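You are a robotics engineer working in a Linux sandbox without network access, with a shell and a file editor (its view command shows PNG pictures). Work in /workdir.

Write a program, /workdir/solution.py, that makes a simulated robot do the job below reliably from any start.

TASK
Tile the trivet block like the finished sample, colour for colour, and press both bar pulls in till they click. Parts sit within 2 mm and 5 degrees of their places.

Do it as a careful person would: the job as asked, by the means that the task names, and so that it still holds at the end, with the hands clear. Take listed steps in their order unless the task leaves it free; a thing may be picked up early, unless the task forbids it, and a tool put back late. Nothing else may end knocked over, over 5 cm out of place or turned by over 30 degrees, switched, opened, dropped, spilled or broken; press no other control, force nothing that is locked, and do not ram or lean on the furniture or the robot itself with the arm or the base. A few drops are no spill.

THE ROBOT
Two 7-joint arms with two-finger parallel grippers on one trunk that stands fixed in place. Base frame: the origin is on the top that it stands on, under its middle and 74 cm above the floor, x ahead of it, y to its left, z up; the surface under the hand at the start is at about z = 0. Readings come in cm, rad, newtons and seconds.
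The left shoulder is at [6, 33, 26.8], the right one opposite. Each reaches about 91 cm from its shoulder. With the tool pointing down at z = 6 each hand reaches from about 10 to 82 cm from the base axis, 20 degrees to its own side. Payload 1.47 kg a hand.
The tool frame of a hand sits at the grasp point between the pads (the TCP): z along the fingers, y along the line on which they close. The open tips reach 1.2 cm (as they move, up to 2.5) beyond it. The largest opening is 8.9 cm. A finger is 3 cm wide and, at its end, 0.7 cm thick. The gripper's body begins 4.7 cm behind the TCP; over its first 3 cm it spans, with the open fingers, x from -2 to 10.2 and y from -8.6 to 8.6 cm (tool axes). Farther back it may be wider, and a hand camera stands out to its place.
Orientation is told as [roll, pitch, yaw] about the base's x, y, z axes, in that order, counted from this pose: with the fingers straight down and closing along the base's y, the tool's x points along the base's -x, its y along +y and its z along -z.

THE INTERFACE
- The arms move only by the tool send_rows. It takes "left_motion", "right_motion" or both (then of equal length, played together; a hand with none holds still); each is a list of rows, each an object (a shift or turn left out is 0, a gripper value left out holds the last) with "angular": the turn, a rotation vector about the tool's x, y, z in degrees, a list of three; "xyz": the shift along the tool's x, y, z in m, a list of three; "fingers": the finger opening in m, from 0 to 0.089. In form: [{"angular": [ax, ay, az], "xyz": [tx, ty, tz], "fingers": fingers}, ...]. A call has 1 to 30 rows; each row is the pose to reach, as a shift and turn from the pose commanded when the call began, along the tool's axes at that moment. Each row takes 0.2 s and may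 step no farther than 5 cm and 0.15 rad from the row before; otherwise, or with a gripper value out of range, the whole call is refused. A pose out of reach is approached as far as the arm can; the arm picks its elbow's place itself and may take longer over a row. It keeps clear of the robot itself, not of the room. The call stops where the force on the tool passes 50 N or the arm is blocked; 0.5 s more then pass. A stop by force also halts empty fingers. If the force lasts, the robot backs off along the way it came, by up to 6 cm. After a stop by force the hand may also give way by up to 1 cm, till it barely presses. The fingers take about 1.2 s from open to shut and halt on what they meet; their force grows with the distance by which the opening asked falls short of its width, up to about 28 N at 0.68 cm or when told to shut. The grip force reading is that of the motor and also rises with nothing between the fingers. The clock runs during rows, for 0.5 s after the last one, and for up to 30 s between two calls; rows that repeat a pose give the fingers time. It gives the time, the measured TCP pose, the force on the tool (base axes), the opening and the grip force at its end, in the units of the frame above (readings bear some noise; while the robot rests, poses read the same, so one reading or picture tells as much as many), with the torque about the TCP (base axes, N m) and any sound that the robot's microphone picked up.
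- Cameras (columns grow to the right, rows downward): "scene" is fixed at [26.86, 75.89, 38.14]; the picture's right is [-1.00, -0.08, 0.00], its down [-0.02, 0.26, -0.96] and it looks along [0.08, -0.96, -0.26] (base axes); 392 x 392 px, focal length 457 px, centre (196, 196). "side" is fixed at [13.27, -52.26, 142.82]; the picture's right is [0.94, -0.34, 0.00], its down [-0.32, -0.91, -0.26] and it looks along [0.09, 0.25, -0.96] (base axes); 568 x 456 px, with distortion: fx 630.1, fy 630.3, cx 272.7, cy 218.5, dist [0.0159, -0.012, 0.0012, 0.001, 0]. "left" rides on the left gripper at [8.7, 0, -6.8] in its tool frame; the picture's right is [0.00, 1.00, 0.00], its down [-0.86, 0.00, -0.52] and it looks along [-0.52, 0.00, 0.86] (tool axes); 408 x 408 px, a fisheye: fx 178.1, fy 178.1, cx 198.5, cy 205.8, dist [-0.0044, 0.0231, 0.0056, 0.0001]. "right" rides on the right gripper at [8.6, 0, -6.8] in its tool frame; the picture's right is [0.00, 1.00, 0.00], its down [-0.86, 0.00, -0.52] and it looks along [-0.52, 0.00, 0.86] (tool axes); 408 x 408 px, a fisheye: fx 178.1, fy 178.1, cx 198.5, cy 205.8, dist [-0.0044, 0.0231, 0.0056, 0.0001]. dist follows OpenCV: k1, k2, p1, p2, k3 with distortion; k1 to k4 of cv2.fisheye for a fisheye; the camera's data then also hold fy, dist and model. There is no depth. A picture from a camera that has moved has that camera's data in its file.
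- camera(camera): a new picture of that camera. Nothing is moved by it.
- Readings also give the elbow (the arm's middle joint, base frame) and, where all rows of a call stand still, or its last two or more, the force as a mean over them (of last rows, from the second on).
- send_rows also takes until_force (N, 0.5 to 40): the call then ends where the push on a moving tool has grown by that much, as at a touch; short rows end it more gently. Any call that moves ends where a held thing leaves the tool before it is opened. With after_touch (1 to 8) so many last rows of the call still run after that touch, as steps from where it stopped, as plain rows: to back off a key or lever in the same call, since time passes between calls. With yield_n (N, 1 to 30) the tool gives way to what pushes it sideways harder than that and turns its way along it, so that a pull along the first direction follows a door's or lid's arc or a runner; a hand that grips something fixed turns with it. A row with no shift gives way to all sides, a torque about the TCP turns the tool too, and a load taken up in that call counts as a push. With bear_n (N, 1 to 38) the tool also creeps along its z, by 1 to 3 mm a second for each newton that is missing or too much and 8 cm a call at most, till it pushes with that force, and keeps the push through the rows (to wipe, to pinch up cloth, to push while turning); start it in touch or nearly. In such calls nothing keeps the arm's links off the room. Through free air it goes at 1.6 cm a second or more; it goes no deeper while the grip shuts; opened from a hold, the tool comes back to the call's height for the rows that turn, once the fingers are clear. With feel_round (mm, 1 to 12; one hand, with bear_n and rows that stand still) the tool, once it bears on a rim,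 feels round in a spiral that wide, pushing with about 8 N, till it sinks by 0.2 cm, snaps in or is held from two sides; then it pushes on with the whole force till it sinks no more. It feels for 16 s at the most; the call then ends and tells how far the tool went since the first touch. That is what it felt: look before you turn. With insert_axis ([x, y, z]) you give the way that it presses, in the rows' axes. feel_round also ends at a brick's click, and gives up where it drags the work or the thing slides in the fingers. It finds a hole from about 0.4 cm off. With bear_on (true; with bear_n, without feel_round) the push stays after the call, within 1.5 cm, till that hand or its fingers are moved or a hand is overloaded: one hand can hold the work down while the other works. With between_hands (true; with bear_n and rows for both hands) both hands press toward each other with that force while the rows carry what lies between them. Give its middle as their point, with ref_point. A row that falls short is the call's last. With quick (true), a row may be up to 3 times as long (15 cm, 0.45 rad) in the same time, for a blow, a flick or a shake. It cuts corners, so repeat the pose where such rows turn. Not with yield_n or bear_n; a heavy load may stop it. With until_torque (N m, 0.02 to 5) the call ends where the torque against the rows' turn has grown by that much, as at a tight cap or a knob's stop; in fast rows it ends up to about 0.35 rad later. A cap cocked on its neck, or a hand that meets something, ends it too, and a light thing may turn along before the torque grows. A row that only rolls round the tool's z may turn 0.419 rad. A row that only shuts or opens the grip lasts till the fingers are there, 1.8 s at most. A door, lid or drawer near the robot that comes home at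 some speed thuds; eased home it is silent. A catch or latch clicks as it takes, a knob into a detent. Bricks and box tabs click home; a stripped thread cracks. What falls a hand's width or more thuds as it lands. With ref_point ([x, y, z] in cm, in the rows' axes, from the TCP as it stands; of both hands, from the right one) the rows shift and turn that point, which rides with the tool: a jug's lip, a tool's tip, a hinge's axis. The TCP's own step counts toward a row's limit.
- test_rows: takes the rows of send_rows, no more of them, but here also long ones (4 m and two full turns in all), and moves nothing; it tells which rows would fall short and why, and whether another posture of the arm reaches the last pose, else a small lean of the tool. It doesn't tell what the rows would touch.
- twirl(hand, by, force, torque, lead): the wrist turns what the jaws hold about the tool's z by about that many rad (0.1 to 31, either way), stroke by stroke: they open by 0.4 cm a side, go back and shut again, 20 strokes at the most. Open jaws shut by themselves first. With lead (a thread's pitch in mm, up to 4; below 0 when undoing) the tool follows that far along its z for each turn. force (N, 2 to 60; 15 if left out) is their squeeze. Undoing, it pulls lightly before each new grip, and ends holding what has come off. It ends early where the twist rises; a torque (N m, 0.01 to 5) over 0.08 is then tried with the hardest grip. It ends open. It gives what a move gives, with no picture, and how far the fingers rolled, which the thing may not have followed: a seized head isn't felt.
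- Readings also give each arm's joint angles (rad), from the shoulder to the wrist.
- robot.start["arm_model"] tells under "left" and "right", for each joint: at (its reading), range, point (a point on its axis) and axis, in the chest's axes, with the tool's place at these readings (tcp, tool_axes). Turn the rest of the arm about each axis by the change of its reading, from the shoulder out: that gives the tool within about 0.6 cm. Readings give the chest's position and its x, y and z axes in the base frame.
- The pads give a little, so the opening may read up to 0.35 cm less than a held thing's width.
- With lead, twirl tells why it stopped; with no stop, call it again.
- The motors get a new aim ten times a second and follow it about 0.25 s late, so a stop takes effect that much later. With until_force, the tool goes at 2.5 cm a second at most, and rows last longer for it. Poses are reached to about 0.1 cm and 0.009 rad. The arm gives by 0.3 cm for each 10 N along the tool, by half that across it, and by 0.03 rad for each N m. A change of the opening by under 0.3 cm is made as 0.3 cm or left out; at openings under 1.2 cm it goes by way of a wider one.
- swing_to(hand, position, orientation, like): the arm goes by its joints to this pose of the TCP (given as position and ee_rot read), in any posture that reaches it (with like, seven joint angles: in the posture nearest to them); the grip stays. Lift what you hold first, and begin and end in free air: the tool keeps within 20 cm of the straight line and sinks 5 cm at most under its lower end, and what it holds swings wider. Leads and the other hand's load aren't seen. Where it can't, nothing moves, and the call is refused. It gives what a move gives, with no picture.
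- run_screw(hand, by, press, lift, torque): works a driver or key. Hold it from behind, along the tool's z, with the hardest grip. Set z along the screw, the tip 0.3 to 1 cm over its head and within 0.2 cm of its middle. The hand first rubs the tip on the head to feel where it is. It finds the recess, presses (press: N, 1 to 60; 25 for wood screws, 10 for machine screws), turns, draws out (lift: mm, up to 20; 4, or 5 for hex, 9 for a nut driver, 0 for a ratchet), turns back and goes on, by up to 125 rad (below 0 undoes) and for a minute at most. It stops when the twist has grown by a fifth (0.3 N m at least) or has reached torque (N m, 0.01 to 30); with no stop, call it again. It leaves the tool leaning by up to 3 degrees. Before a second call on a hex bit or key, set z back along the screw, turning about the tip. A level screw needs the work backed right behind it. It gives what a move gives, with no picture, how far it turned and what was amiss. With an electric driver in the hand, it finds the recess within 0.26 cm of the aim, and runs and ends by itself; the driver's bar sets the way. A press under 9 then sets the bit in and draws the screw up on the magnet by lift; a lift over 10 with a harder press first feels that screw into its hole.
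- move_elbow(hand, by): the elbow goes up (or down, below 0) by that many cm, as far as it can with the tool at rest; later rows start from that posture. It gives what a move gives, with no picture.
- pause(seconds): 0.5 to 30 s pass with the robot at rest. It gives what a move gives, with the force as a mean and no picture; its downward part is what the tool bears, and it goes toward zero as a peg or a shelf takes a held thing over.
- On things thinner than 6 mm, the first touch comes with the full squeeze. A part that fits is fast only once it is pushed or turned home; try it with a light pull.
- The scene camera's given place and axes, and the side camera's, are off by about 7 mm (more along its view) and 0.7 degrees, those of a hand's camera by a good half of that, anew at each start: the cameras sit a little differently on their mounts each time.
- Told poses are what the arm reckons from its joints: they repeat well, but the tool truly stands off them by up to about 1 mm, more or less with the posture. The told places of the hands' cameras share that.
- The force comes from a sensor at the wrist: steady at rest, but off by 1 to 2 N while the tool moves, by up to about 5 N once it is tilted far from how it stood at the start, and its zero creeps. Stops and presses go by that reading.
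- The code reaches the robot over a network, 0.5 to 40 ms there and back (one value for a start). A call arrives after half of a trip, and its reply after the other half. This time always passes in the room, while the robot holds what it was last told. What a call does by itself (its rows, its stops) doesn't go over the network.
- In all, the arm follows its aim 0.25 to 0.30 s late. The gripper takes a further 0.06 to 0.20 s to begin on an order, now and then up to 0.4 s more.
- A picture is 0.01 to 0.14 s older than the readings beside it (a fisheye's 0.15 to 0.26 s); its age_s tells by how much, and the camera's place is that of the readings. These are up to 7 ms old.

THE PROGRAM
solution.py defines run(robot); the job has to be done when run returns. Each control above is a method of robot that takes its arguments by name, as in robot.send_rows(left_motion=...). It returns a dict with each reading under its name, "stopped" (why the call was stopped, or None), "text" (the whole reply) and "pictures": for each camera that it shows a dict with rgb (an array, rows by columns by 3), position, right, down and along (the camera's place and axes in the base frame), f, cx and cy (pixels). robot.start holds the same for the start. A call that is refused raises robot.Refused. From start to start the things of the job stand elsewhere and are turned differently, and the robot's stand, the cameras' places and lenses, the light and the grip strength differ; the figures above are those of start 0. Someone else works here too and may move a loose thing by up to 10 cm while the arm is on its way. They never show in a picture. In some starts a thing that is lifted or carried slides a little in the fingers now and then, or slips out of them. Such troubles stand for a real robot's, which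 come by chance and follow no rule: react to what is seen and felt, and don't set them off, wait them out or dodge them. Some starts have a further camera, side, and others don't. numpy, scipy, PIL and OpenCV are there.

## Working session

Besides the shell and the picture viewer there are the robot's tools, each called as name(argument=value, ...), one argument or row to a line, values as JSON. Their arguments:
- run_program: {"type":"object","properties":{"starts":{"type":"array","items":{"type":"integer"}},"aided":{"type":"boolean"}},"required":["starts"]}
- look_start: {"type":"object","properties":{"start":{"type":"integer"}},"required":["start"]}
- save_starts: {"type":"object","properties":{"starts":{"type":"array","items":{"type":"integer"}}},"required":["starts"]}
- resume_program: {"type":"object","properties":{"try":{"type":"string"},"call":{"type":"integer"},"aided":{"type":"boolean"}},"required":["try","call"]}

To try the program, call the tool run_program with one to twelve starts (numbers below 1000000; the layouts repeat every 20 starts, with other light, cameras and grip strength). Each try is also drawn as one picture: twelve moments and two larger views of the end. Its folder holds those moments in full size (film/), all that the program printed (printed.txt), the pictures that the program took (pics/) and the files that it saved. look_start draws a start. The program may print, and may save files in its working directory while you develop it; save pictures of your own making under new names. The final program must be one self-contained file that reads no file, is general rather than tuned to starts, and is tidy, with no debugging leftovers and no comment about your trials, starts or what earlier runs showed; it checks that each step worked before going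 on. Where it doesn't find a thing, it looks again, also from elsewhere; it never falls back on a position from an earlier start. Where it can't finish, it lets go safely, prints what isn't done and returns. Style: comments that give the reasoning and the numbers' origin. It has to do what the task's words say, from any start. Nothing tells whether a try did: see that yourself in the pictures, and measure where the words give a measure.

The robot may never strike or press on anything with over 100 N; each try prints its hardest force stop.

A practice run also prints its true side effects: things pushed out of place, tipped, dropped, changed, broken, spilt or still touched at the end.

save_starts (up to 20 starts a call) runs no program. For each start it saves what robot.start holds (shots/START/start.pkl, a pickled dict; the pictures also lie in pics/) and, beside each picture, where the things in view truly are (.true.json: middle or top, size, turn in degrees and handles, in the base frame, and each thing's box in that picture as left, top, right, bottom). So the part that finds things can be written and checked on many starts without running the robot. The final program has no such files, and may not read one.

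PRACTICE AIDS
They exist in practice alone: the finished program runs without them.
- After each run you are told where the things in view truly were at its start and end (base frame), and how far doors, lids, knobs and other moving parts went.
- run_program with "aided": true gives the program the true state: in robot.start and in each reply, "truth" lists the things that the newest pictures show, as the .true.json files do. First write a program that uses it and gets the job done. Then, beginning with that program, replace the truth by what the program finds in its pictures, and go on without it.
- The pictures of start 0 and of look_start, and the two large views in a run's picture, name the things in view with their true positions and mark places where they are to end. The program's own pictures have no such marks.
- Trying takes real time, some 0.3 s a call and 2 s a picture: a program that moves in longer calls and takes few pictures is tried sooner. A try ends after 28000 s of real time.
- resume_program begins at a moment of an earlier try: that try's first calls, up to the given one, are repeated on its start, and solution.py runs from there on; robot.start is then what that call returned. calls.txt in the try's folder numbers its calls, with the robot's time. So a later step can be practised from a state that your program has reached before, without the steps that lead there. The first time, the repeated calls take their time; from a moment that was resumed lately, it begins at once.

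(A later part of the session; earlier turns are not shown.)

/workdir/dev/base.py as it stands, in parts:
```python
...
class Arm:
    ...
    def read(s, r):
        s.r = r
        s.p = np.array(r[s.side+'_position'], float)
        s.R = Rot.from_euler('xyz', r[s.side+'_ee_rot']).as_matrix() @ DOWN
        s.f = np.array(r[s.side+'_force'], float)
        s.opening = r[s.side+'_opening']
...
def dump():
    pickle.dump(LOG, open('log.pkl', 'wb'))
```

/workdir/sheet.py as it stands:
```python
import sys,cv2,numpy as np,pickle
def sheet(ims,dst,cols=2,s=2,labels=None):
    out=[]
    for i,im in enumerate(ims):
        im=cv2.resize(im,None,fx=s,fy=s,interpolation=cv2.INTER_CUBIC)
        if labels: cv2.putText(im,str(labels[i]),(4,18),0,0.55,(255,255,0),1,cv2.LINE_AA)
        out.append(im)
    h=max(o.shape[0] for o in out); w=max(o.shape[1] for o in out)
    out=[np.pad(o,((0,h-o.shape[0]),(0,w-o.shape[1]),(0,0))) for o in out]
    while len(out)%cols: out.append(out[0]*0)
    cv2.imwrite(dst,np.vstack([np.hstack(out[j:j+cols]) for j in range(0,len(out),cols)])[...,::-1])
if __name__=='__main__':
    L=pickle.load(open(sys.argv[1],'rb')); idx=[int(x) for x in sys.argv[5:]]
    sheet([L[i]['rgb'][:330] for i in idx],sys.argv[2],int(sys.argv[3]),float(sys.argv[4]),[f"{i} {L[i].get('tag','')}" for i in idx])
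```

View /workdir/v/a.png

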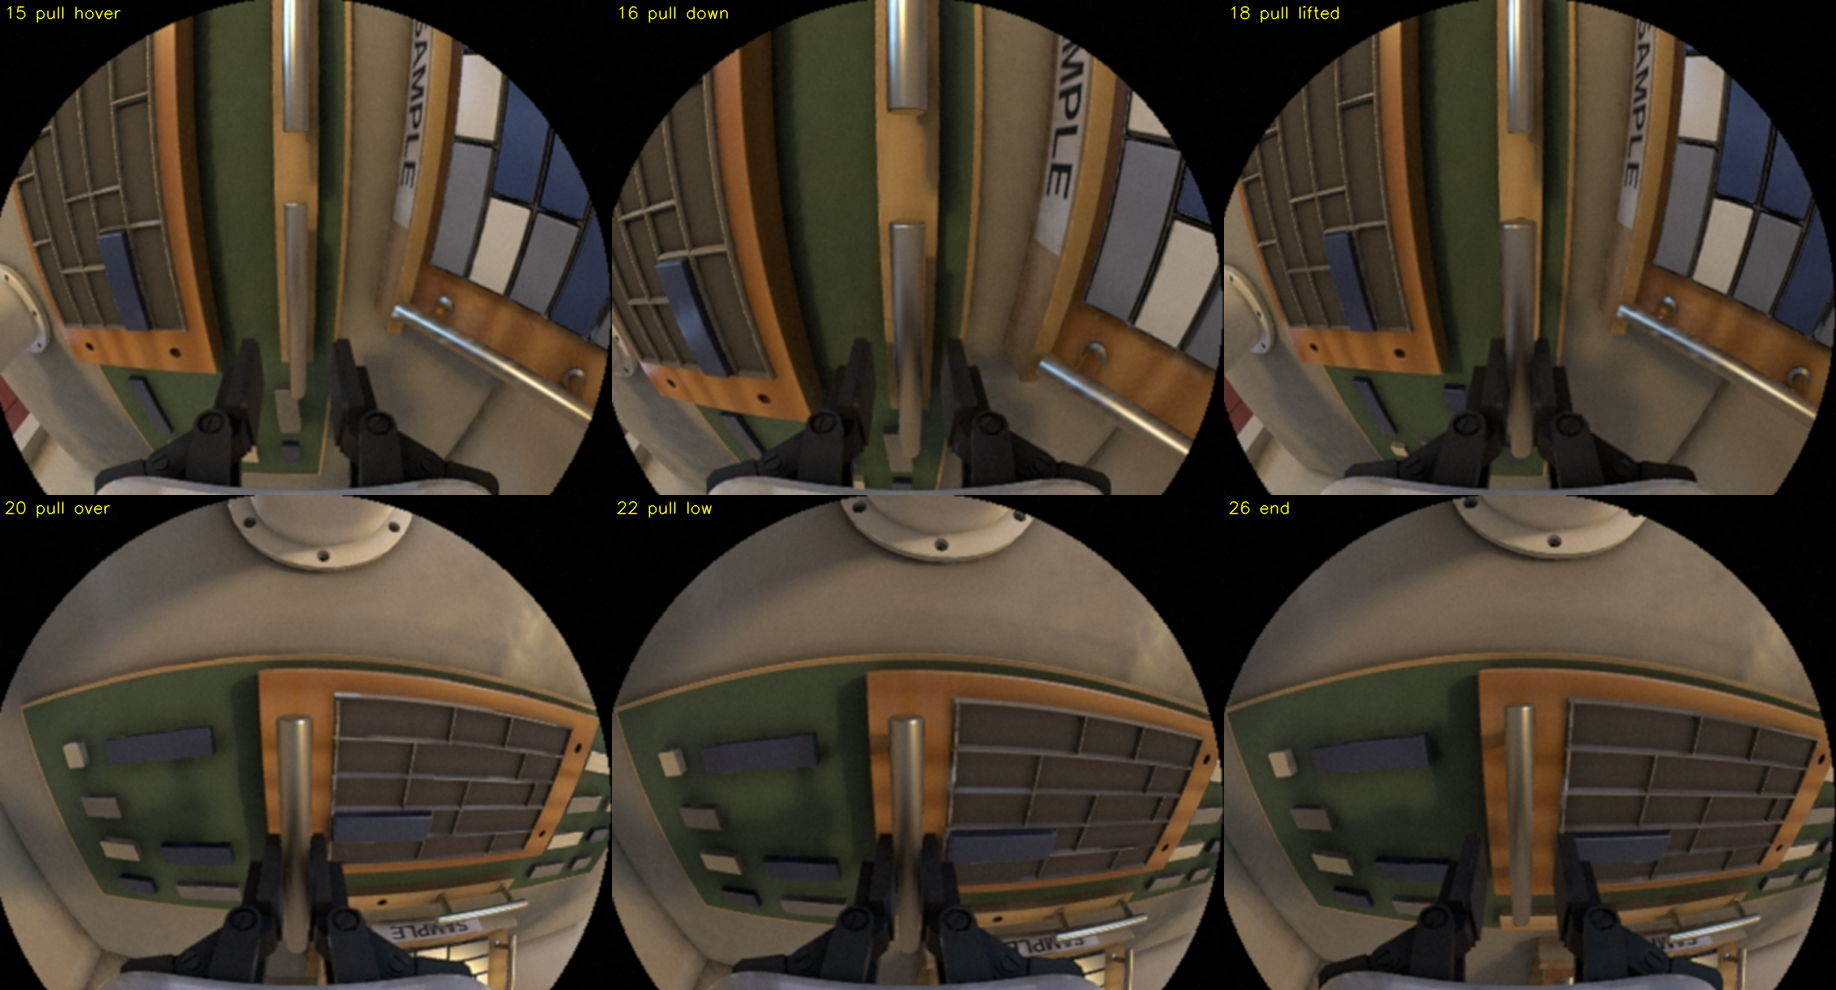

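```bash
mkdir -p /workdir/src && cd /workdir && cat > src/a_head.py <<'E'
"""Tile the trivet block like the finished sample, then press in both bar pulls.

The right arm does the job and its hand camera does all the seeing.  That
camera's told place is off by about 0.4 cm, twice what a pocket forgives, so it
is first calibrated on the block.  The pockets are read from the block's ribs
and the colours from the sample.  Each part is then looked at, gripped, measured
in the fingers, set down by touch and checked; one that was moved or has slipped
is looked for and taken again.

Lengths are in cm, forces in N.  Every frame here is upright: z up, x along the
thing's length.  The hand's frame is the tool frame turned over, so its z points
from the fingertips to the wrist and the camera rides on its -x side.
"""
import math

import cv2
import numpy as np
from scipy.optimize import least_squares, linear_sum_assignment, minimize
from scipy.spatial.transform import Rotation

# The kit, as measured in calibrated pictures and by touch.
BLOCK = (30.0, 16.0, 3.0)    # length, width, height of its top over the mat
MAT_HEIGHT = 0.9             # the mat's top over the table
PITCH = 2.6                  # the ribs stand on a square grid of this pitch ...
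ROWS, UNITS = 5, 8           # ... with so many rows of so many units
RIB_HEIGHT = 0.5
TILE_WIDTH, TILE_HEIGHT = 2.2, 1.0
HOLE = (12.9, 4.8, 0.49)     # the pulls' holes: +-along, +-across, radius
BAR_LENGTH, BAR_RADIUS = 13.6, 0.58
BAR_IN_RACK = 4.65           # a bar's axis over the mat while it is in the rack
BAR_HOME = 3.15              # a bar's axis over the block when it is home
EASEL_TILT = 50.0            # degrees
EASEL_MIDDLE = 9.5           # the middle of the sample's tiles over the table

# The hand.
TIP = 2.5                    # nearly shut fingers end this far below the TCP
LENS = 8.65                  # the camera rides this far to -x of the TCP
TURN_OVER = np.diag([-1.0, 1.0, -1.0])    # hand axes <-> tool axes


class GiveUp(Exception):
    """A step failed and trying again did not help."""


# ---------------------------------------------------------------- geometry

class Pose:
    """A frame: origin p and axes R (columns)."""

    def __init__(self, p=(0.0, 0.0, 0.0), R=None):
        self.p = np.array(p, float)
        self.R = np.eye(3) if R is None else np.array(R, float)

    def __call__(self, points):
        return np.asarray(points, float) @ self.R.T + self.p

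    def __mul__(self, other):
        return Pose(self(other.p), self.R @ other.R)

    def local(self, points):
        return (np.asarray(points, float) - self.p) @ self.R

    def inverse(self):
        return Pose(-self.p @ self.R, self.R.T)

    def moved(self, step):
        """Shifted along, and turned (rad) about, its own axes."""
        return self * Pose(step[:3], Rotation.from_rotvec(step[3:]).as_matrix())

    def at_height(self, z):
        return Pose([self.p[0], self.p[1], z], self.R)

    def levelled(self):
        return frame(*self.p, self.yaw)

    @property
    def yaw(self):
        return math.degrees(math.atan2(self.R[1, 0], self.R[0, 0]))

    @property
    def tilt(self):
        return math.degrees(math.acos(min(1.0, self.R[2, 2])))


def frame(x=0.0, y=0.0, z=0.0, yaw=0.0, pitch=0.0, roll=0.0):
    turn = Rotation.from_euler("xyz", [roll, pitch, yaw], degrees=True)
    return Pose([x, y, z], turn.as_matrix())


def apart(a, b):
    """Level distance between two poses."""
    return float(np.linalg.norm(a.p[:2] - b.p[:2]))


def angle_between(a, b, period=180.0):
    """Difference in yaw of things that look the same every `period` degrees."""
    return abs((a.yaw - b.yaw + period / 2) % period - period / 2)


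def grid(xs, ys, z=0.0):
    x, y = np.meshgrid(xs, ys, indexing="ij")
    return np.stack([x, y, np.full(x.shape, float(z))], -1)


def corners(xs, ys, zs):
    return np.array([(x, y, z) for x in xs for y in ys for z in zs], float)


def tile_length(units):
    return (units - 1) * PITCH + TILE_WIDTH
E
cat > src/b_shot.py <<'E'


# ---------------------------------------------------------------- pictures

class Shot:
    """A picture of the hand camera, and the way between it and the room."""

    def __init__(self, picture, hand, opening, mount):
        self.rgb = np.asarray(picture["rgb"], np.float32)
        self.hand = hand
        self.mount = mount    # the camera's error on its mount, shared by all shots
        u, _, vt = np.linalg.svd(np.stack([picture[k] for k in ("right", "down", "along")], 1))
        self.told = Pose(picture["position"], u @ vt)
        self.focal = np.array([picture["f"], picture.get("fy", picture["f"])])
        # The told centre counts from a pixel's corner, OpenCV from its middle.
        self.centre = np.array([picture["cx"], picture["cy"]]) - 0.5
        self.dist = picture["dist"]
        self.free = np.zeros(self.rgb.shape[:2], np.uint8)
        size = len(self.free)
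        cv2.circle(self.free, (size // 2, size // 2), size // 2 - 8, 1, -1)
        self.free[3 * size // 4:] = 0    # the palm fills the lowest quarter
        for side in (-1, 1):
            pad = opening / 2
            finger = np.vstack([corners((-1.6, 1.6), (pad - 0.1, pad + 1.0), (-TIP - 0.15,)),
                                corners((-1.6, 1.6), (pad - 0.1, pad + 2.6), (1.0,)),
                                corners((-1.6, 1.6), (pad - 0.1, 9.0), (4.5,))])
            self.hide(hand(finger * [1, side, 1]))

    @property
    def eye(self):
        return self.told.moved(self.mount)

    def hide(self, points):
        """Leave out what a convex thing with these corners covers."""
        hull = cv2.convexHull(np.round(self.project(points)).astype(np.int32))
        cv2.fillConvexPoly(self.free, hull, 0)

    def project(self, points):
        q = self.eye.local(points)
        radius = np.hypot(q[..., 0], q[..., 1]) + 1e-9
        angle = np.arctan2(radius, q[..., 2])
        a2, k = angle * angle, self.dist
        bent = angle * (1 + a2 * (k[0] + a2 * (k[1] + a2 * (k[2] + a2 * k[3]))))
        return q[..., :2] * (bent / radius)[..., None] * self.focal + self.centre

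    def read(self, pixels, image):
        """Values of an image at a 2-D array of pixels, and which of them show the room."""
        pixels = pixels.astype(np.float32)
        values = cv2.remap(image, pixels, None, cv2.INTER_CUBIC)
        return values, cv2.remap(self.free, pixels, None, cv2.INTER_NEAREST) > 0

    def sample(self, points, image=None):
        return self.read(self.project(points), self.rgb if image is None else image)

    def colour(self, pose, length):
        """Log colour of a tile's top, or None if it is not in view.

        Glare only ever adds light, so the darker part of the face is taken."""
        reach = length / 2 - 0.45
        patch = grid(np.linspace(-reach, reach, 15), np.linspace(-0.6, 0.6, 5))
        values, seen = self.sample(pose(patch))
        if seen.mean() < 0.6:
            return None
        values = values[seen]
        darker = values[np.argsort(values.sum(1))[:len(values) // 2]]
        return np.log(np.maximum(darker.mean(0), 1.0))

    def edges(self, image, points, outward, reach):
        """Look for an edge near each point, `reach` pixels either way.

        A one-channel image has to fall on the way out; in colour any change
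        counts.  Of several edges the innermost is taken, because shadows, side
        faces and neighbours all lie farther out than a thing's own rim.
        Gives the pixels found, the edges' normals, and which points are in view
        and which of them have an edge."""
        pixels = self.project(points[0])
        along = self.project(points[0] + 0.02 * points[1]) - pixels
        along /= np.linalg.norm(along, axis=1, keepdims=True) + 1e-12
        normal = along[:, ::-1] * [1, -1]
        out = self.project(points[0] + 0.02 * outward) - pixels
        normal *= np.where((out * normal).sum(1) < 0, -1, 1)[:, None]
        steps = np.arange(-reach - 1, reach + 1.01, 0.25)
        line = pixels[:, None] + steps[:, None] * normal[:, None]
        profile, seen = self.read(line, image)
        for side in (-1, 1):
            profile = profile + self.read(line + side * along[:, None], image)[0]
        change = (profile[:, :-8] - profile[:, 8:]) / 3    # over two pixels
        change = np.linalg.norm(change, axis=2) if change.ndim == 3 else change
        before, here, after = change[:, :-2], change[:, 1:-1], change[:, 2:]
        floor = np.maximum(EDGE_FLOOR, 0.4 * change.max(1, keepdims=True))
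        peak = (here >= before) & (here > after) & (here > floor)
        row, i = np.arange(len(pixels)), peak.argmax(1)
        a, b, c = before[row, i], here[row, i], after[row, i]
        offset = steps[i + 5] + 0.125 * (a - c) / np.minimum(a - 2 * b + c, -1e-6) * peak.any(1)
        seen = seen.all(1)
        return pixels + offset[:, None] * normal, normal, seen, seen & peak.any(1)


EDGE_FLOOR = 7.0    # grey levels over two pixels: about three times the cameras' grain
E
cat > src/c_fit.py <<'E'


# ---------------------------------------------------------------- fitting outlines

def rectangle_rim(length, width, spacing):
    """Points on a rectangle's four sides: place, direction, way out, side number."""
    parts = []
    for side, (out, half, run) in enumerate([((1, 0, 0), length / 2, width), ((-1, 0, 0), length / 2, width),
                                             ((0, 1, 0), width / 2, length), ((0, -1, 0), width / 2, length)]):
        out = np.array(out, float)
        along = np.cross([0, 0, 1], out)
        count = max(7, round(run / spacing))
        for u in np.linspace(0.3 - run / 2, run / 2 - 0.3, count):
            parts.append([*(half * out + u * along), *along, *out, side])
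    return np.array(parts)


class TileShape:
    """A tile's top face."""

    def __init__(self, length, width=TILE_WIDTH):
        self.points = rectangle_rim(length, width, 0.3)

    def rim(self, eye):
        return self.points

    @staticmethod
    def image(shot):
        return shot.rgb


class BlockShape:
    """The block's top: its outline and the four holes, in red less green, where its wood is bright."""

    def __init__(self):
        holes = []
        for x, y, _ in corners((-HOLE[0], HOLE[0]), (-HOLE[1], HOLE[1]), (0,)):
            for angle in np.linspace(0, 2 * np.pi, 10, endpoint=False):
                c, s = math.cos(angle), math.sin(angle)
                holes.append([x + HOLE[2] * c, y + HOLE[2] * s, 0, -s, c, 0, -c, -s, 0, 4])
        self.outline, self.holes = rectangle_rim(*BLOCK[:2], 0.7), np.array(holes)

    def rim(self, eye):
        # Where a side face shows, wood meets wood and the top's edge is not to be seen.
        hidden_face = ((self.outline[:, :3] - eye) * self.outline[:, 6:9]).sum(1) > 0.3
        return np.vstack([self.outline[hidden_face], self.holes])

    @staticmethod
    def image(shot):
        return shot.rgb[..., 0] - shot.rgb[..., 1]


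def fit(shape, pose, shots, slack, reaches=(4, 2.5, 1.5), mount_slack=None):
    """Lay a shape's rim on the edges in the shots.

    `slack` tells how far the pose may be off along and about its own axes (cm,
    degrees; 0 holds that one).  With `mount_slack` the camera's mount is fitted
    as well.  Gives the pose and, for each side of the shape that is in view, the
    share of it that has an edge within a pixel."""
    mount = shots[0].mount
    slack = np.concatenate([slack, np.zeros(6) if mount_slack is None else mount_slack])
    slack = slack * np.tile(np.repeat([1.0, math.pi / 180], 3), 2)
    free, state, mount_before = slack > 0, np.zeros(12), mount.copy()
    images = [shape.image(shot) for shot in shots]

    def place(values):
        state[free] = values * slack[free]
        mount[:] = mount_before + state[6:]
        return pose.moved(state[:6])

    def misses(values):
        now = place(values)
        return [((shot.project(now(rim[:, :3])) - pixels) * normal).sum(1)
                for shot, (rim, pixels, normal, _, _) in zip(shots, found)]

    def cost(values):
        # Edges are good to 0.3 px; the logarithm keeps stray ones from pulling.
        miss = np.concatenate([m[f[4]] for m, f in zip(misses(values), found)]) / 0.3
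        scale = reach * 1.3
        return np.concatenate([np.sign(miss) * scale * np.sqrt(np.log1p((miss / scale) ** 2)), 2 * values])

    values = np.zeros(free.sum())
    for reach in reaches:
        now, found = place(values), []
        for shot, image in zip(shots, images):
            rim = shape.rim(now.local(shot.eye.p))
            found.append((rim, *shot.edges(image, (now(rim[:, :3]), rim[:, 3:6] @ now.R.T),
                                           rim[:, 6:9] @ now.R.T, reach)))
        values = least_squares(cost, values, method="lm", xtol=1e-4, ftol=1e-4).x
    close = np.concatenate([(np.abs(m) < 1.0) & f[4] for m, f in zip(misses(values), found)])
    seen = np.concatenate([f[3] for f in found])
    sides = np.concatenate([f[0][:, 9] for f in found])
    support = {int(side): close[seen & (sides == side)].mean()
               for side in set(sides) if (seen & (sides == side)).sum() >= 4}
    return place(values), support


# ---------------------------------------------------------------- searching

CELL = 0.12    # cm to a pixel of a top view: about what the camera resolves from 20 cm


def shifted(image, rows, columns):
    move = np.float32([[1, 0, -columns], [0, 1, -rows]])
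    return cv2.warpAffine(image, move, image.shape[::-1])


def find_rectangles(shots, middle, reach, sizes, cell=CELL, plain=True, most=12):
    """Level rectangles of the given sizes at the height of `middle`, within `reach` of it.

    All four sides have to show an edge, so a piece of a longer thing or a gap
    between things scores low.  Gives (score, index of the size, pose), best first."""
    steps = np.arange(-reach, reach, cell)
    count = len(steps)
    views = []
    for shot in shots:
        top, seen = shot.sample(grid(steps, steps) + middle)
        # Ratios of colours are the same in light and in shade.
        views.append(np.dstack([cv2.GaussianBlur(np.log(np.maximum(top, 0) + 15), (0, 0), 0.8),
                                cv2.erode(np.float32(seen), np.ones((5, 5)))]))
    turn = min(6.0, math.degrees(4 * cell / max(max(size) for size in sizes)))
    best = np.zeros((len(sizes), count, count), np.float32)
    best_yaw = np.zeros_like(best)
    for yaw in np.linspace(0, 180, round(180 / turn), endpoint=False):
        warp = cv2.getRotationMatrix2D(((count - 1) / 2,) * 2, -yaw, 1)
        ends = sides = busy = weight = 0
        for view in views:
            turned = cv2.warpAffine(view, warp, (count, count))
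            colour, seen = turned[..., :3], np.float32(turned[..., 3] > 0.99)
            gx, gy = (np.sqrt(cv2.transform(cv2.Sobel(colour, -1, *d) ** 2, np.ones((1, 3)))) / 4
                      for d in ((0, 1), (1, 0)))
            total = gx + gy + 0.15    # a step of 15 % counts half, a stronger one little more
            ends = ends + seen * np.maximum(gx - gy, 0) / total
            sides = sides + seen * np.maximum(gy - gx, 0) / total
            busy = busy + seen * (gx + gy) / total
            weight = weight + seen
        ends, sides, busy = (a / np.maximum(weight, 1) for a in (ends, sides, busy))
        for k, size in enumerate(sizes):
            length, width = (s / cell for s in size)
            end = cv2.blur(ends, (int(width - 2) | 1, 1))
            side = cv2.blur(sides, (1, int(length - 2) | 1))
            four = [shifted(end, s * length / 2, 0) for s in (-1, 1)] + [shifted(side, 0, s * width / 2) for s in (-1, 1)]
            score = 4 / sum(1 / (a + 1e-3) for a in four)
            if plain:
                score -= 0.5 * cv2.blur(busy, (int(width - 9) | 1, int(length - 9) | 1))
            score = cv2.warpAffine(score, warp, (count, count), flags=cv2.INTER_LINEAR | cv2.WARP_INVERSE_MAP)
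            better = score > best[k]
            best[k][better], best_yaw[k][better] = score[better], yaw
    hits = []
    for k in range(len(sizes)):
        peaks = (best[k] == cv2.dilate(best[k], np.ones((11, 11)))) & (best[k] > 0.05)
        found = [(float(best[k, i, j]), k, frame(*(middle + [steps[i], steps[j], 0]), float(best_yaw[k, i, j]) - 180))
                 for i, j in np.argwhere(peaks)]
        hits += sorted(found, key=lambda hit: -hit[0])[:most]
    return sorted(hits, key=lambda hit: -hit[0])
E
cat > dev/off.py <<'E'
import sys,pickle,glob,time,os
sys.path.insert(0,'/workdir')
src=''.join(open(f).read() for f in sorted(glob.glob('/workdir/src/[a-y]_*.py')))
exec(compile(src,'sol','exec'))
from sheet import sheet
np.set_printoptions(precision=3,suppress=True,linewidth=170)
def load(d):
    L=pickle.load(open(f'/workdir/runs/{d}/log.pkl','rb')); mount=np.zeros(6)
    return L,mount,(lambda i: Shot(L[i],Pose(L[i]['p'],L[i]['R']@TURN_OVER),L[i]['opening'],mount))
def draw(shot,items,s=2,mask=True):
    im=np.clip(shot.rgb,0,255).astype(np.uint8).copy()
    if mask: im[shot.free==0]=im[shot.free==0]//2+np.array([50,0,0],np.uint8)
    im=cv2.resize(im[:330],None,fx=s,fy=s,interpolation=cv2.INTER_CUBIC)
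    for P in items:
        for u in shot.project(np.asarray(P).reshape(-1,3)):
            cv2.circle(im,(int(round((u[0]+.5)*s-.5)),int(round((u[1]+.5)*s-.5))),0 if s<3 else 1,(0,255,255),-1)
    return im
R5=[f'005_start{s}' for s in (1,2,3,5,7,8,11,12)]
E
cat > dev/o1.py <<'E'
from off import *
for d in R5:
    L,mount,S=load(d); t0=time.time()
    s=S(0); H=find_rectangles([s],np.array([33,-20,3.9]),36,[BLOCK[:2]],cell=0.3,plain=False,most=3)
    print(d,[(round(h[0],2),h[2].p.round(1),round(h[2].yaw)) for h in H],round(time.time()-t0,1))
    b=H[0][2]; sh=[S(i) for i in (0,3,4,6,8,9,10)]
    b,sup=fit(BlockShape(),b,sh,(1,1,.3,3,3,3)if 0 else (1,1,.3,0,0,3),reaches=(8,5,3,2,2),mount_slack=(.4,.4,.4,.6,.6,.6))
    T=[t for t in L[0]['reply']['truth'] if 'block' in t['name']][0]
    print('   ',b.p,round(b.yaw,2),T['centre'],T['yaw'],mount,{k:round(v,2) for k,v in sup.items()},round(time.time()-t0,1))
    pickle.dump((mount,b.p,b.R),open(f'/workdir/v/cal_{d}.pkl','wb'))
sheet([draw(S(i),[b(BlockShape().rim(np.zeros(3))[:,:3])],1) for i in (0,8,11,12,13,57)],'/workdir/v/a.png',3,1.5)
E
cd dev && python3 o1.py
```

```text
005_start1 [(0.63, array([ 27.9, -21.2,   3.9]), -91), (0.44, array([ 32.1, -21.5,   3.9]), -91), (0.36, array([ 34.5, -21.2,   3.9]), -89)] 0.3
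    [ 27.5   -22.      3.688] -90.02 [27.5, -22.0, 2.6] -90.0 [-0.508 -0.127 -0.134  0.003 -0.    -0.007] {0: np.float64(1.0), 1: np.float64(1.0), 2: np.float64(1.0), 3: np.float64(0.96), 4: np.float64(0.96)} 0.4
005_start2 [(0.64, array([ 26.4, -20. ,   3.9]), -91), (0.44, array([ 30.9, -20. ,   3.9]), -89), (0.4, array([ 33.3, -20. ,   3.9]), -89)] 0.3
    [ 27.028 -20.011   3.813] -90.41 [27.0, -20.1, 2.6] -90.0 [ 0.384  0.648  0.268  0.005 -0.009 -0.003] {0: np.float64(1.0), 1: np.float64(1.0), 2: np.float64(1.0), 3: np.float64(0.98), 4: np.float64(0.96)} 0.4
005_start3 [(0.58, array([ 27.6, -21.2,   3.9]), -89), (0.44, array([ 31.8, -21.2,   3.9]), -89), (0.34, array([ 34.5, -21.2,   3.9]), -91)] 0.3
    [ 27.351 -20.945   3.698] -89.85 [27.3, -20.9, 2.6] -90.0 [ 0.097  0.076 -0.331  0.002 -0.001  0.008] {0: np.float64(1.0), 1: np.float64(1.0), 2: np.float64(1.0), 3: np.float64(0.97), 4: np.float64(0.98)} 0.4
005_start5 [(0.53, array([ 27.9, -22.4,   3.9]), -89), (0.41, array([ 32.1, -22.4,   3.9]), -89), (0.38, array([ 34.2, -22.7,   3.9]), -91)] 0.3
    [ 27.525 -21.992   3.484] -89.86 [27.5, -22.0, 2.6] -90.0 [ 0.286 -0.003 -0.446 -0.001  0.    -0.006] {0: np.float64(1.0), 1: np.float64(1.0), 2: np.float64(1.0), 3: np.float64(0.98), 4: np.float64(0.99)} 0.4
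005_start7 [(0.54, array([ 28.2, -22.1,   3.9]), -91), (0.41, array([ 32.4, -22.1,   3.9]), -91), (0.4, array([ 34.5, -22.1,   3.9]), -89)] 0.3
    [ 27.538 -21.96    3.713] -89.66 [27.5, -22.0, 2.6] -90.0 [ 0.101 -0.258 -0.676  0.003  0.005 -0.003] {0: np.float64(1.0), 1: np.float64(0.95), 2: np.float64(1.0), 3: np.float64(0.91), 4: np.float64(0.91)} 0.4
005_start8 [(0.63, array([ 27. , -20.6,   3.9]), -89), (0.42, array([ 31.5, -20.6,   3.9]), -89), (0.41, array([ 33.9, -20.6,   3.9]), -89)] 0.3
    [ 27.128 -20.275   3.811] -89.34 [27.1, -20.3, 2.6] -89.0 [ 0.352 -0.046  0.009 -0.004  0.004 -0.003] {0: np.float64(0.98), 1: np.float64(0.97), 2: np.float64(1.0), 3: np.float64(0.98), 4: np.float64(0.96)} 0.4
005_start11 [(0.62, array([ 27.3, -20.6,   3.9]), -89), (0.48, array([ 31.5, -20.6,   3.9]), -89), (0.39, array([ 34.2, -20.6,   3.9]), -91)] 0.3
    [ 27.146 -20.741   3.978] -90.35 [27.2, -20.7, 2.6] -90.0 [ 0.004 -0.244  0.008 -0.005 -0.006  0.002] {0: np.float64(1.0), 1: np.float64(1.0), 2: np.float64(1.0), 3: np.float64(0.95), 4: np.float64(0.92)} 0.4
005_start12 [(0.58, array([ 27.3, -20.6,   3.9]), -89), (0.43, array([ 31.8, -20.6,   3.9]), -89), (0.39, array([ 33.9, -20.6,   3.9]), -89)] 0.3
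    [ 27.05  -20.812   3.603] -89.6 [27.1, -20.8, 2.6] -90.0 [-0.073  0.065 -0.277  0.006 -0.004  0.003] {0: np.float64(1.0), 1: np.float64(1.0), 2: np.float64(1.0), 3: np.float64(0.97), 4: np.float64(0.99)} 0.4
```

View /workdir/v/a.png

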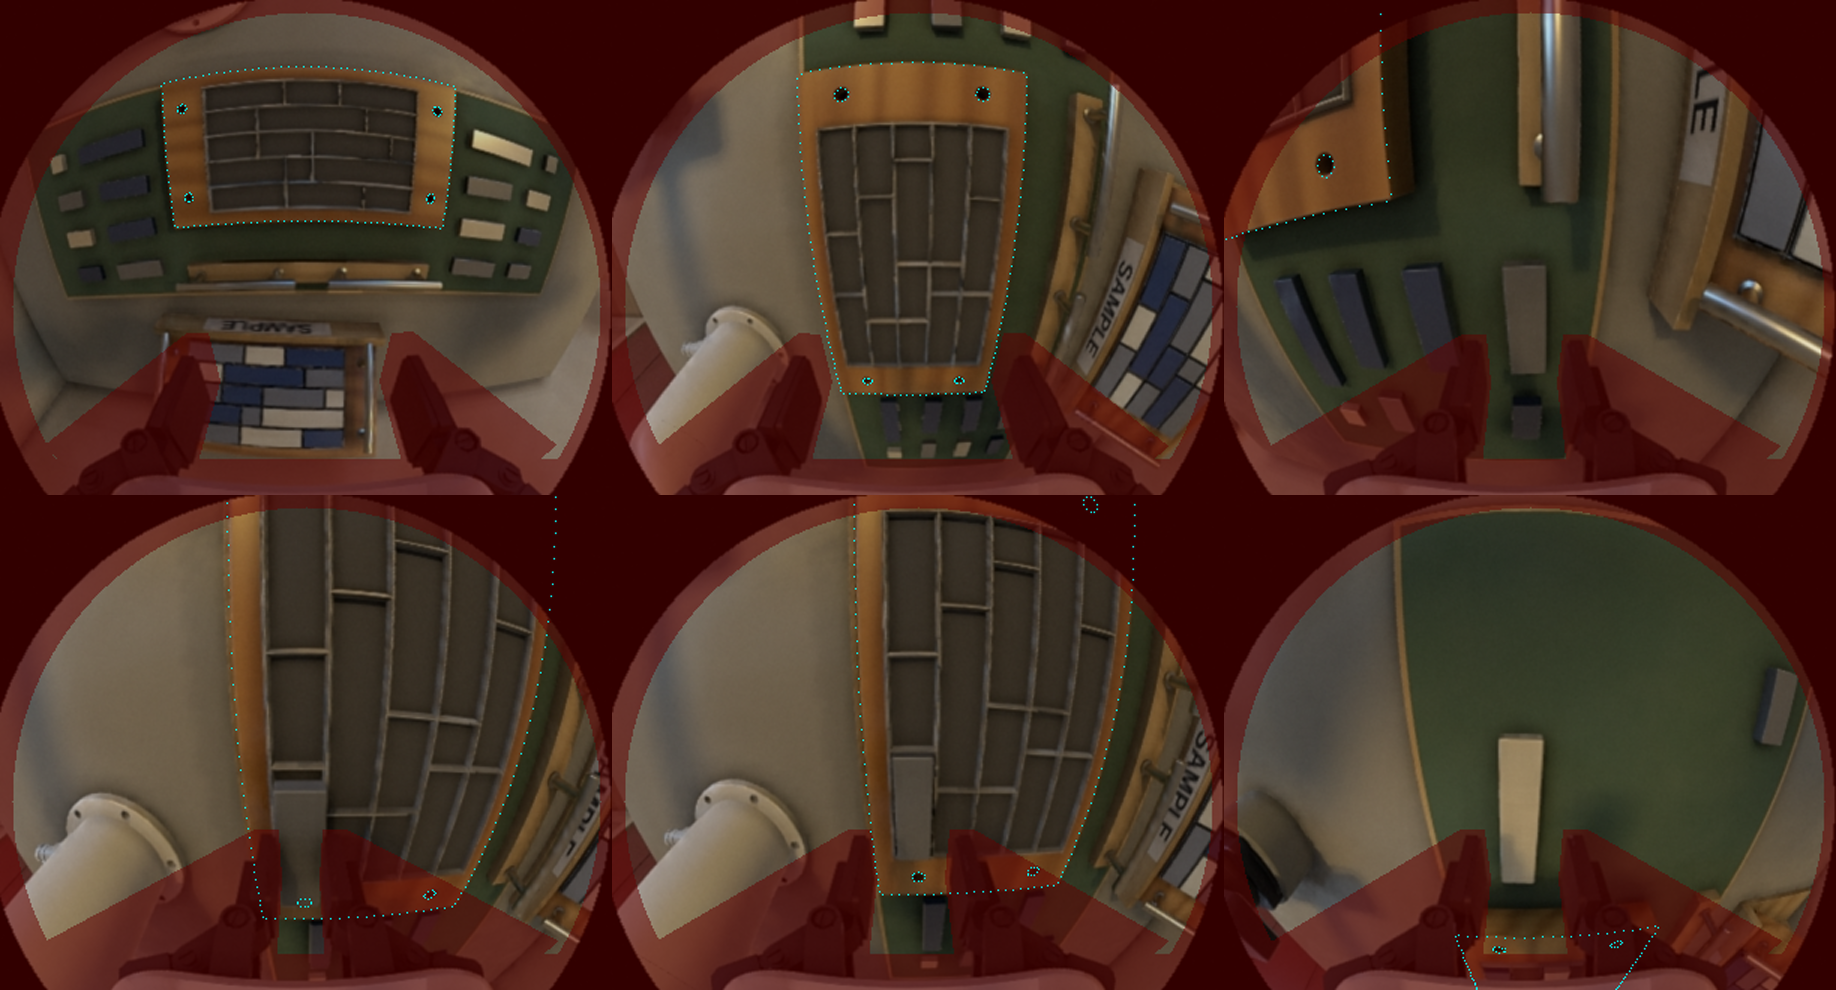

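```bash
cd /workdir && python3 - <<'E'
s=open('src/b_shot.py').read()
a=s.index("        for side in (-1, 1):\n            pad"); b=s.index("    @property\n    def eye")
s=s[:a]+'''        pad = opening / 2
        tip, knuckle, link = (corners((-1.6, 1.6), (pad - 0.1, outer), (z,))
                              for outer, z in ((pad + 1.0, -TIP - 0.15), (pad + 2.2, 1.2), (9.0, 5.0)))
        for side in (-1, 1):
            self.hide(hand(np.vstack([tip, knuckle]) * [1, side, 1]))
            self.hide(hand(np.vstack([knuckle, link]) * [1, side, 1]))

'''+s[b:]
open('src/b_shot.py','w').write(s)
E
cat > src/d_read.py <<'E'


# ---------------------------------------------------------------- pockets, sample and colours

class Pocket:
    def __init__(self, row, first, units):
        self.row, self.units = row, units
        self.place = frame((first + (units - UNITS) / 2) * PITCH, (row - (ROWS - 1) / 2) * PITCH, TILE_HEIGHT)
        self.colour = None    # number of the colour that the sample shows here
        self.filled = False

    def __str__(self):
        return f"the {self.units}-unit tile of row {self.row + 1}"


def read_pockets(shots, block):
    """The pockets, from the cross ribs: a rib is a streak on the plain bed."""
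    along, across = np.linspace(-0.9, 0.9, 19), np.linspace(-0.7, 0.7, 9)
    streak = np.zeros((ROWS, UNITS - 1))
    for row, line in np.ndindex(streak.shape):
        middle = [(line + 1 - UNITS / 2) * PITCH, (row - (ROWS - 1) / 2) * PITCH, RIB_HEIGHT / 2]
        sizes = []
        for shot in shots:
            values, seen = shot.sample(block(grid(along, across) + middle))
            if seen.all():
                profile = np.log(values.mean((1, 2)) + 10)
                rest = profile - np.linspace(profile[:3].mean(), profile[-3:].mean(), len(profile))
                sizes.append(np.ptp(rest[5:-5]))
        streak[row, line] = np.median(sizes) if sizes else np.nan
    if np.isnan(streak).any():
        return None
    # The streaks fall into two groups, rib and no rib; part them at the widest step.
    ranked = np.sort(streak.ravel())
    limit = ranked[np.argmax(np.diff(ranked[:-ROWS]))]
    pockets = []
    for row in range(ROWS):
        cuts = [0, *(np.flatnonzero(streak[row] > limit) + 1), UNITS]
        pockets += [Pocket(row, a, b - a) for a, b in zip(cuts, cuts[1:])]
    read_pockets.streak = streak
    return pockets


def dark_lines(shot, blur):
    """How much each pixel looks like a dark joint between tiles, 0 to 1."""
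    light = np.log(shot.rgb.max(2) + 10)
    dip = cv2.morphologyEx(light, cv2.MORPH_BLACKHAT, cv2.getStructuringElement(cv2.MORPH_ELLIPSE, (7, 7)))
    return cv2.GaussianBlur(np.minimum(dip / 0.4, 1.0), (0, 0), blur)


def joint_pattern(pockets):
    """Points on a finished trivet and their weights: + on the joints, - on the tiles.

    Long joints, cross joints and tiles weigh so that a plain face scores 0 and
    only the right way round scores in full."""
    long_joints = [((unit + 0.5 - UNITS / 2) * PITCH, (line - ROWS / 2) * PITCH)
                   for line in range(ROWS + 1) for unit in range(UNITS)]
    cross_joints, faces = [], []
    for pocket in pockets:
        x, y = pocket.place.p[:2]
        for half in range(-pocket.units, pocket.units + 1):
            points = [(x + half * PITCH / 2, y + dy) for dy in (-0.5, 0.5)]
            (cross_joints if abs(half) == pocket.units else faces).extend(points)
    groups = ((long_joints, 0.5), (cross_joints, 0.5), (faces, -1.0))
    points = np.array([(x, y, 0.0) for group, _ in groups for x, y in group])
    return points, np.concatenate([np.full(len(group), weight / len(group)) for group, weight in groups])


def find_sample(shot, pockets, table):
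    """Where the pattern of joints stands on its easel, facing the robot: (score, pose)."""
    points, weights = joint_pattern(pockets)
    cell, border = 0.3, 50
    xs, ys = (shot.eye.p[k] + np.arange(low, high, cell) for k, low, high in ((0, -15, 65), (1, -50, 50)))
    lines, planes, best = dark_lines(shot, 1.0), {}, (-1.0, None)
    for yaw in range(-24, 25, 3):
        for way in (-90, 90):
            stand = frame(0, 0, table + EASEL_MIDDLE, yaw, pitch=-EASEL_TILT) * frame(yaw=way)
            score = 0
            for (x, y, z), weight in zip(stand(points), weights):
                level = round(z, 2)
                if level not in planes:
                    values, seen = shot.sample(grid(xs, ys, level), lines)
                    planes[level] = values * seen
                i, j = border + round(x / cell), border + round(y / cell)
                score = score + weight * planes[level][i:i + len(xs) - 2 * border, j:j + len(ys) - 2 * border]
            i, j = np.unravel_index(score.argmax(), score.shape)
            if score[i, j] > best[0]:
                best = (float(score[i, j]), frame(xs[i + border], ys[j + border]) * stand)
    return best


def fit_sample(shots, pockets, pose):
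    """Refine the sample's pose in all six ways: (score, pose)."""
    points, weights = joint_pattern(pockets)
    unit = np.array([0.4, 0.4, 0.8, 0.05, 0.04, 0.03])    # steps that move the pattern by a pixel or two
    for blur in (2.5, 1.0):
        images = [dark_lines(shot, blur) for shot in shots]

        def cost(step):
            places = pose.moved(step * unit)(points)[None]
            return -np.mean([np.prod(shot.sample(places, image), 0)[0] @ weights
                             for shot, image in zip(shots, images)])

        result = minimize(cost, np.zeros(6), method="Nelder-Mead",
                          options={"initial_simplex": np.vstack([np.zeros(6), np.eye(6)]), "xatol": 0.05})
        pose = pose.moved(result.x * unit)
    return -result.fun, pose


def dullest(colours):
    """Of several looks at one face, a middling one on the dark side: glare hits few views."""
    colours = sorted((c for c in colours if c is not None), key=sum)
    return colours[(len(colours) - 1) // 2] if colours else None
E
cat > dev/o2.py <<'E'
from off import *
ims=[]
for d in R5:
    L,mount,S=load(d); t0=time.time()
    s=S(0); H=find_rectangles([s],np.array([33,-20,3.9]),36,[BLOCK[:2]],cell=0.3,plain=False,most=3)
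    b=H[0][2]; sh=[S(i) for i in (0,3,4,6,8,9,10)]
    b,sup=fit(BlockShape(),b,sh,(1,1,0,0,0,3),reaches=(8,5,3,2,2),mount_slack=(.4,.4,.4,.6,.6,.6))
    pickle.dump((mount,b.p,b.R),open(f'/workdir/v/cal_{d}.pkl','wb'))
    P=read_pockets(sh,b); r=np.sort(read_pockets.streak.ravel())
    print(d,mount,[p.units for p in P],r[[0,22,23,24,25,-1]])
    sc,sp=find_sample(s,P,0.0); t1=time.time()
    sc2,sp2=fit_sample([S(0),S(1),S(2)],P,sp)
    print('   sample',round(sc,2),sp.p,round(sp.yaw),'->',round(sc2,2),sp2.p,round(sp2.yaw,1),round(sp2.tilt,1),round(t1-t0,1),round(time.time()-t1,1))
    ims.append(draw(S(1),[sp2(joint_pattern(P)[0][joint_pattern(P)[1]>0])],2)[150:520,200:816])
    C=np.array([dullest([S(i).colour(sp2*p.place.at_height(0),tile_length(p.units)) for i in (0,1,2)]) for p in P])
    print('   ',' '.join('%d,%d,%d'%tuple(c) for c in np.exp(C)))
sheet(ims,'/workdir/v/a.png',3,1)
E
cd dev && python3 o2.py
```

```text
005_start1 [-0.509 -0.017 -0.316  0.003 -0.    -0.007] [np.int64(3), np.int64(2), np.int64(3), np.int64(2), np.int64(4), np.int64(2), np.int64(1), np.int64(3), np.int64(2), np.int64(2), np.int64(4), np.int64(1), np.int64(3), np.int64(2), np.int64(3), np.int64(3)] [0.007 0.015 0.015 0.628 0.632 0.904]
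   sample 0.43 [ 55.241 -21.739   9.5  ] -90 -> 0.59 [ 55.103 -21.887   9.559] -89.2 50.4 0.7 0.1
    46,53,80 171,154,141 89,85,87 97,94,103 49,52,75 164,147,132 173,154,138 94,90,94 52,53,75 89,84,86 174,155,137 99,92,92 45,51,75 63,65,85 174,154,136 94,87,86
005_start2 [ 0.383  0.694  0.194  0.005 -0.009 -0.003] [np.int64(3), np.int64(2), np.int64(3), np.int64(2), np.int64(4), np.int64(2), np.int64(1), np.int64(3), np.int64(2), np.int64(2), np.int64(4), np.int64(1), np.int64(3), np.int64(2), np.int64(3), np.int64(3)] [0.006 0.012 0.013 0.517 0.529 0.711]
   sample 0.4 [ 55.684 -21.188   9.5  ] -90 -> 0.52 [ 55.774 -21.233   9.402] -90.1 50.0 0.7 0.1
    52,63,92 172,168,161 102,102,109 110,112,121 48,58,91 183,173,159 179,170,157 107,107,114 51,56,83 99,97,100 192,181,166 105,104,109 55,57,78 75,80,102 181,169,151 103,101,103
005_start3 [ 0.098  0.182 -0.503  0.002 -0.001  0.008] [np.int64(3), np.int64(2), np.int64(3), np.int64(2), np.int64(4), np.int64(2), np.int64(1), np.int64(3), np.int64(2), np.int64(2), np.int64(4), np.int64(1), np.int64(3), np.int64(2), np.int64(3), np.int64(3)] [0.017 0.029 0.032 0.582 0.647 0.826]
   sample 0.49 [ 55.295 -21.452   9.5  ] -93 -> 0.56 [ 55.335 -21.274   9.572] -92.7 48.6 0.7 0.1
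    52,60,88 195,179,157 99,95,96 122,117,117 52,58,86 166,151,135 207,187,160 112,108,109 54,58,86 94,89,93 207,189,164 118,113,113 56,56,74 76,78,97 171,153,136 106,101,100
005_start5 [ 0.284  0.213 -0.802 -0.001  0.    -0.006] [np.int64(3), np.int64(2), np.int64(3), np.int64(2), np.int64(4), np.int64(2), np.int64(1), np.int64(3), np.int64(2), np.int64(2), np.int64(4), np.int64(1), np.int64(3), np.int64(2), np.int64(3), np.int64(3)] [0.01  0.017 0.018 0.644 0.646 0.876]
   sample 0.42 [ 54.877 -25.836   9.5  ] -90 -> 0.55 [ 54.958 -25.967   9.533] -88.5 48.9 0.7 0.1
    46,53,74 146,125,103 82,73,71 81,76,77 44,41,56 129,116,99 142,121,100 78,71,70 39,43,61 77,71,69 148,126,103 84,75,72 38,40,57 40,41,57 147,125,100 78,69,64
005_start7 [ 0.1   -0.162 -0.836  0.003  0.005 -0.003] [np.int64(3), np.int64(2), np.int64(3), np.int64(2), np.int64(4), np.int64(2), np.int64(1), np.int64(3), np.int64(2), np.int64(2), np.int64(4), np.int64(1), np.int64(3), np.int64(2), np.int64(3), np.int64(3)] [0.021 0.039 0.04  0.506 0.544 0.634]
   sample 0.37 [ 54.819 -23.26    9.5  ] -90 -> 0.47 [ 54.977 -23.328   9.522] -88.1 49.2 0.6 0.1
    55,60,89 189,171,158 102,97,101 111,104,111 58,57,82 177,160,147 199,177,162 106,100,107 57,56,79 102,94,99 198,176,159 111,100,102 58,56,77 61,66,93 201,176,156 103,94,96
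005_start8 [ 0.352  0.    -0.067 -0.004  0.004 -0.003] [np.int64(3), np.int64(2), np.int64(3), np.int64(2), np.int64(4), np.int64(2), np.int64(1), np.int64(3), np.int64(2), np.int64(2), np.int64(4), np.int64(1), np.int64(3), np.int64(2), np.int64(3), np.int64(3)] [0.016 0.025 0.026 0.491 0.492 0.64 ]
   sample 0.38 [ 54.785 -25.128   9.5  ] -93 -> 0.51 [ 54.717 -25.06    9.501] -92.7 49.2 0.7 0.1
    50,55,81 179,162,148 101,94,96 100,95,101 49,58,88 157,147,135 185,164,146 96,91,96 53,52,72 89,85,88 184,162,143 100,91,92 45,50,74 60,61,80 177,154,132 93,85,85
005_start11 [ 0.006 -0.285  0.074 -0.005 -0.006  0.002] [np.int64(3), np.int64(2), np.int64(3), np.int64(2), np.int64(4), np.int64(2), np.int64(1), np.int64(3), np.int64(2), np.int64(2), np.int64(4), np.int64(1), np.int64(3), np.int64(2), np.int64(3), np.int64(3)] [0.007 0.015 0.018 0.462 0.499 0.643]
   sample 0.46 [ 54.344 -20.684   9.5  ] -93 -> 0.59 [ 54.286 -20.647   9.497] -91.7 49.3 0.7 0.1
    37,48,80 144,137,131 76,77,87 87,90,104 39,47,79 128,123,120 142,138,137 84,87,101 38,44,73 68,70,80 150,146,143 82,83,93 32,41,67 63,69,92 147,140,133 73,75,83
005_start12 [-0.075  0.219 -0.53   0.006 -0.004  0.003] [np.int64(3), np.int64(2), np.int64(3), np.int64(2), np.int64(4), np.int64(2), np.int64(1), np.int64(3), np.int64(2), np.int64(2), np.int64(4), np.int64(1), np.int64(3), np.int64(2), np.int64(3), np.int64(3)] [0.01  0.016 0.017 0.584 0.644 0.835]
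   sample 0.42 [ 54.764 -26.733   9.5  ] -93 -> 0.55 [ 54.759 -26.545   9.557] -92.3 50.1 0.7 0.1
    34,38,54 123,110,95 66,63,65 68,66,69 34,35,50 102,100,93 124,112,96 68,64,66 35,35,47 60,60,63 127,113,95 66,63,64 35,34,46 32,37,55 122,109,92 63,59,58
```

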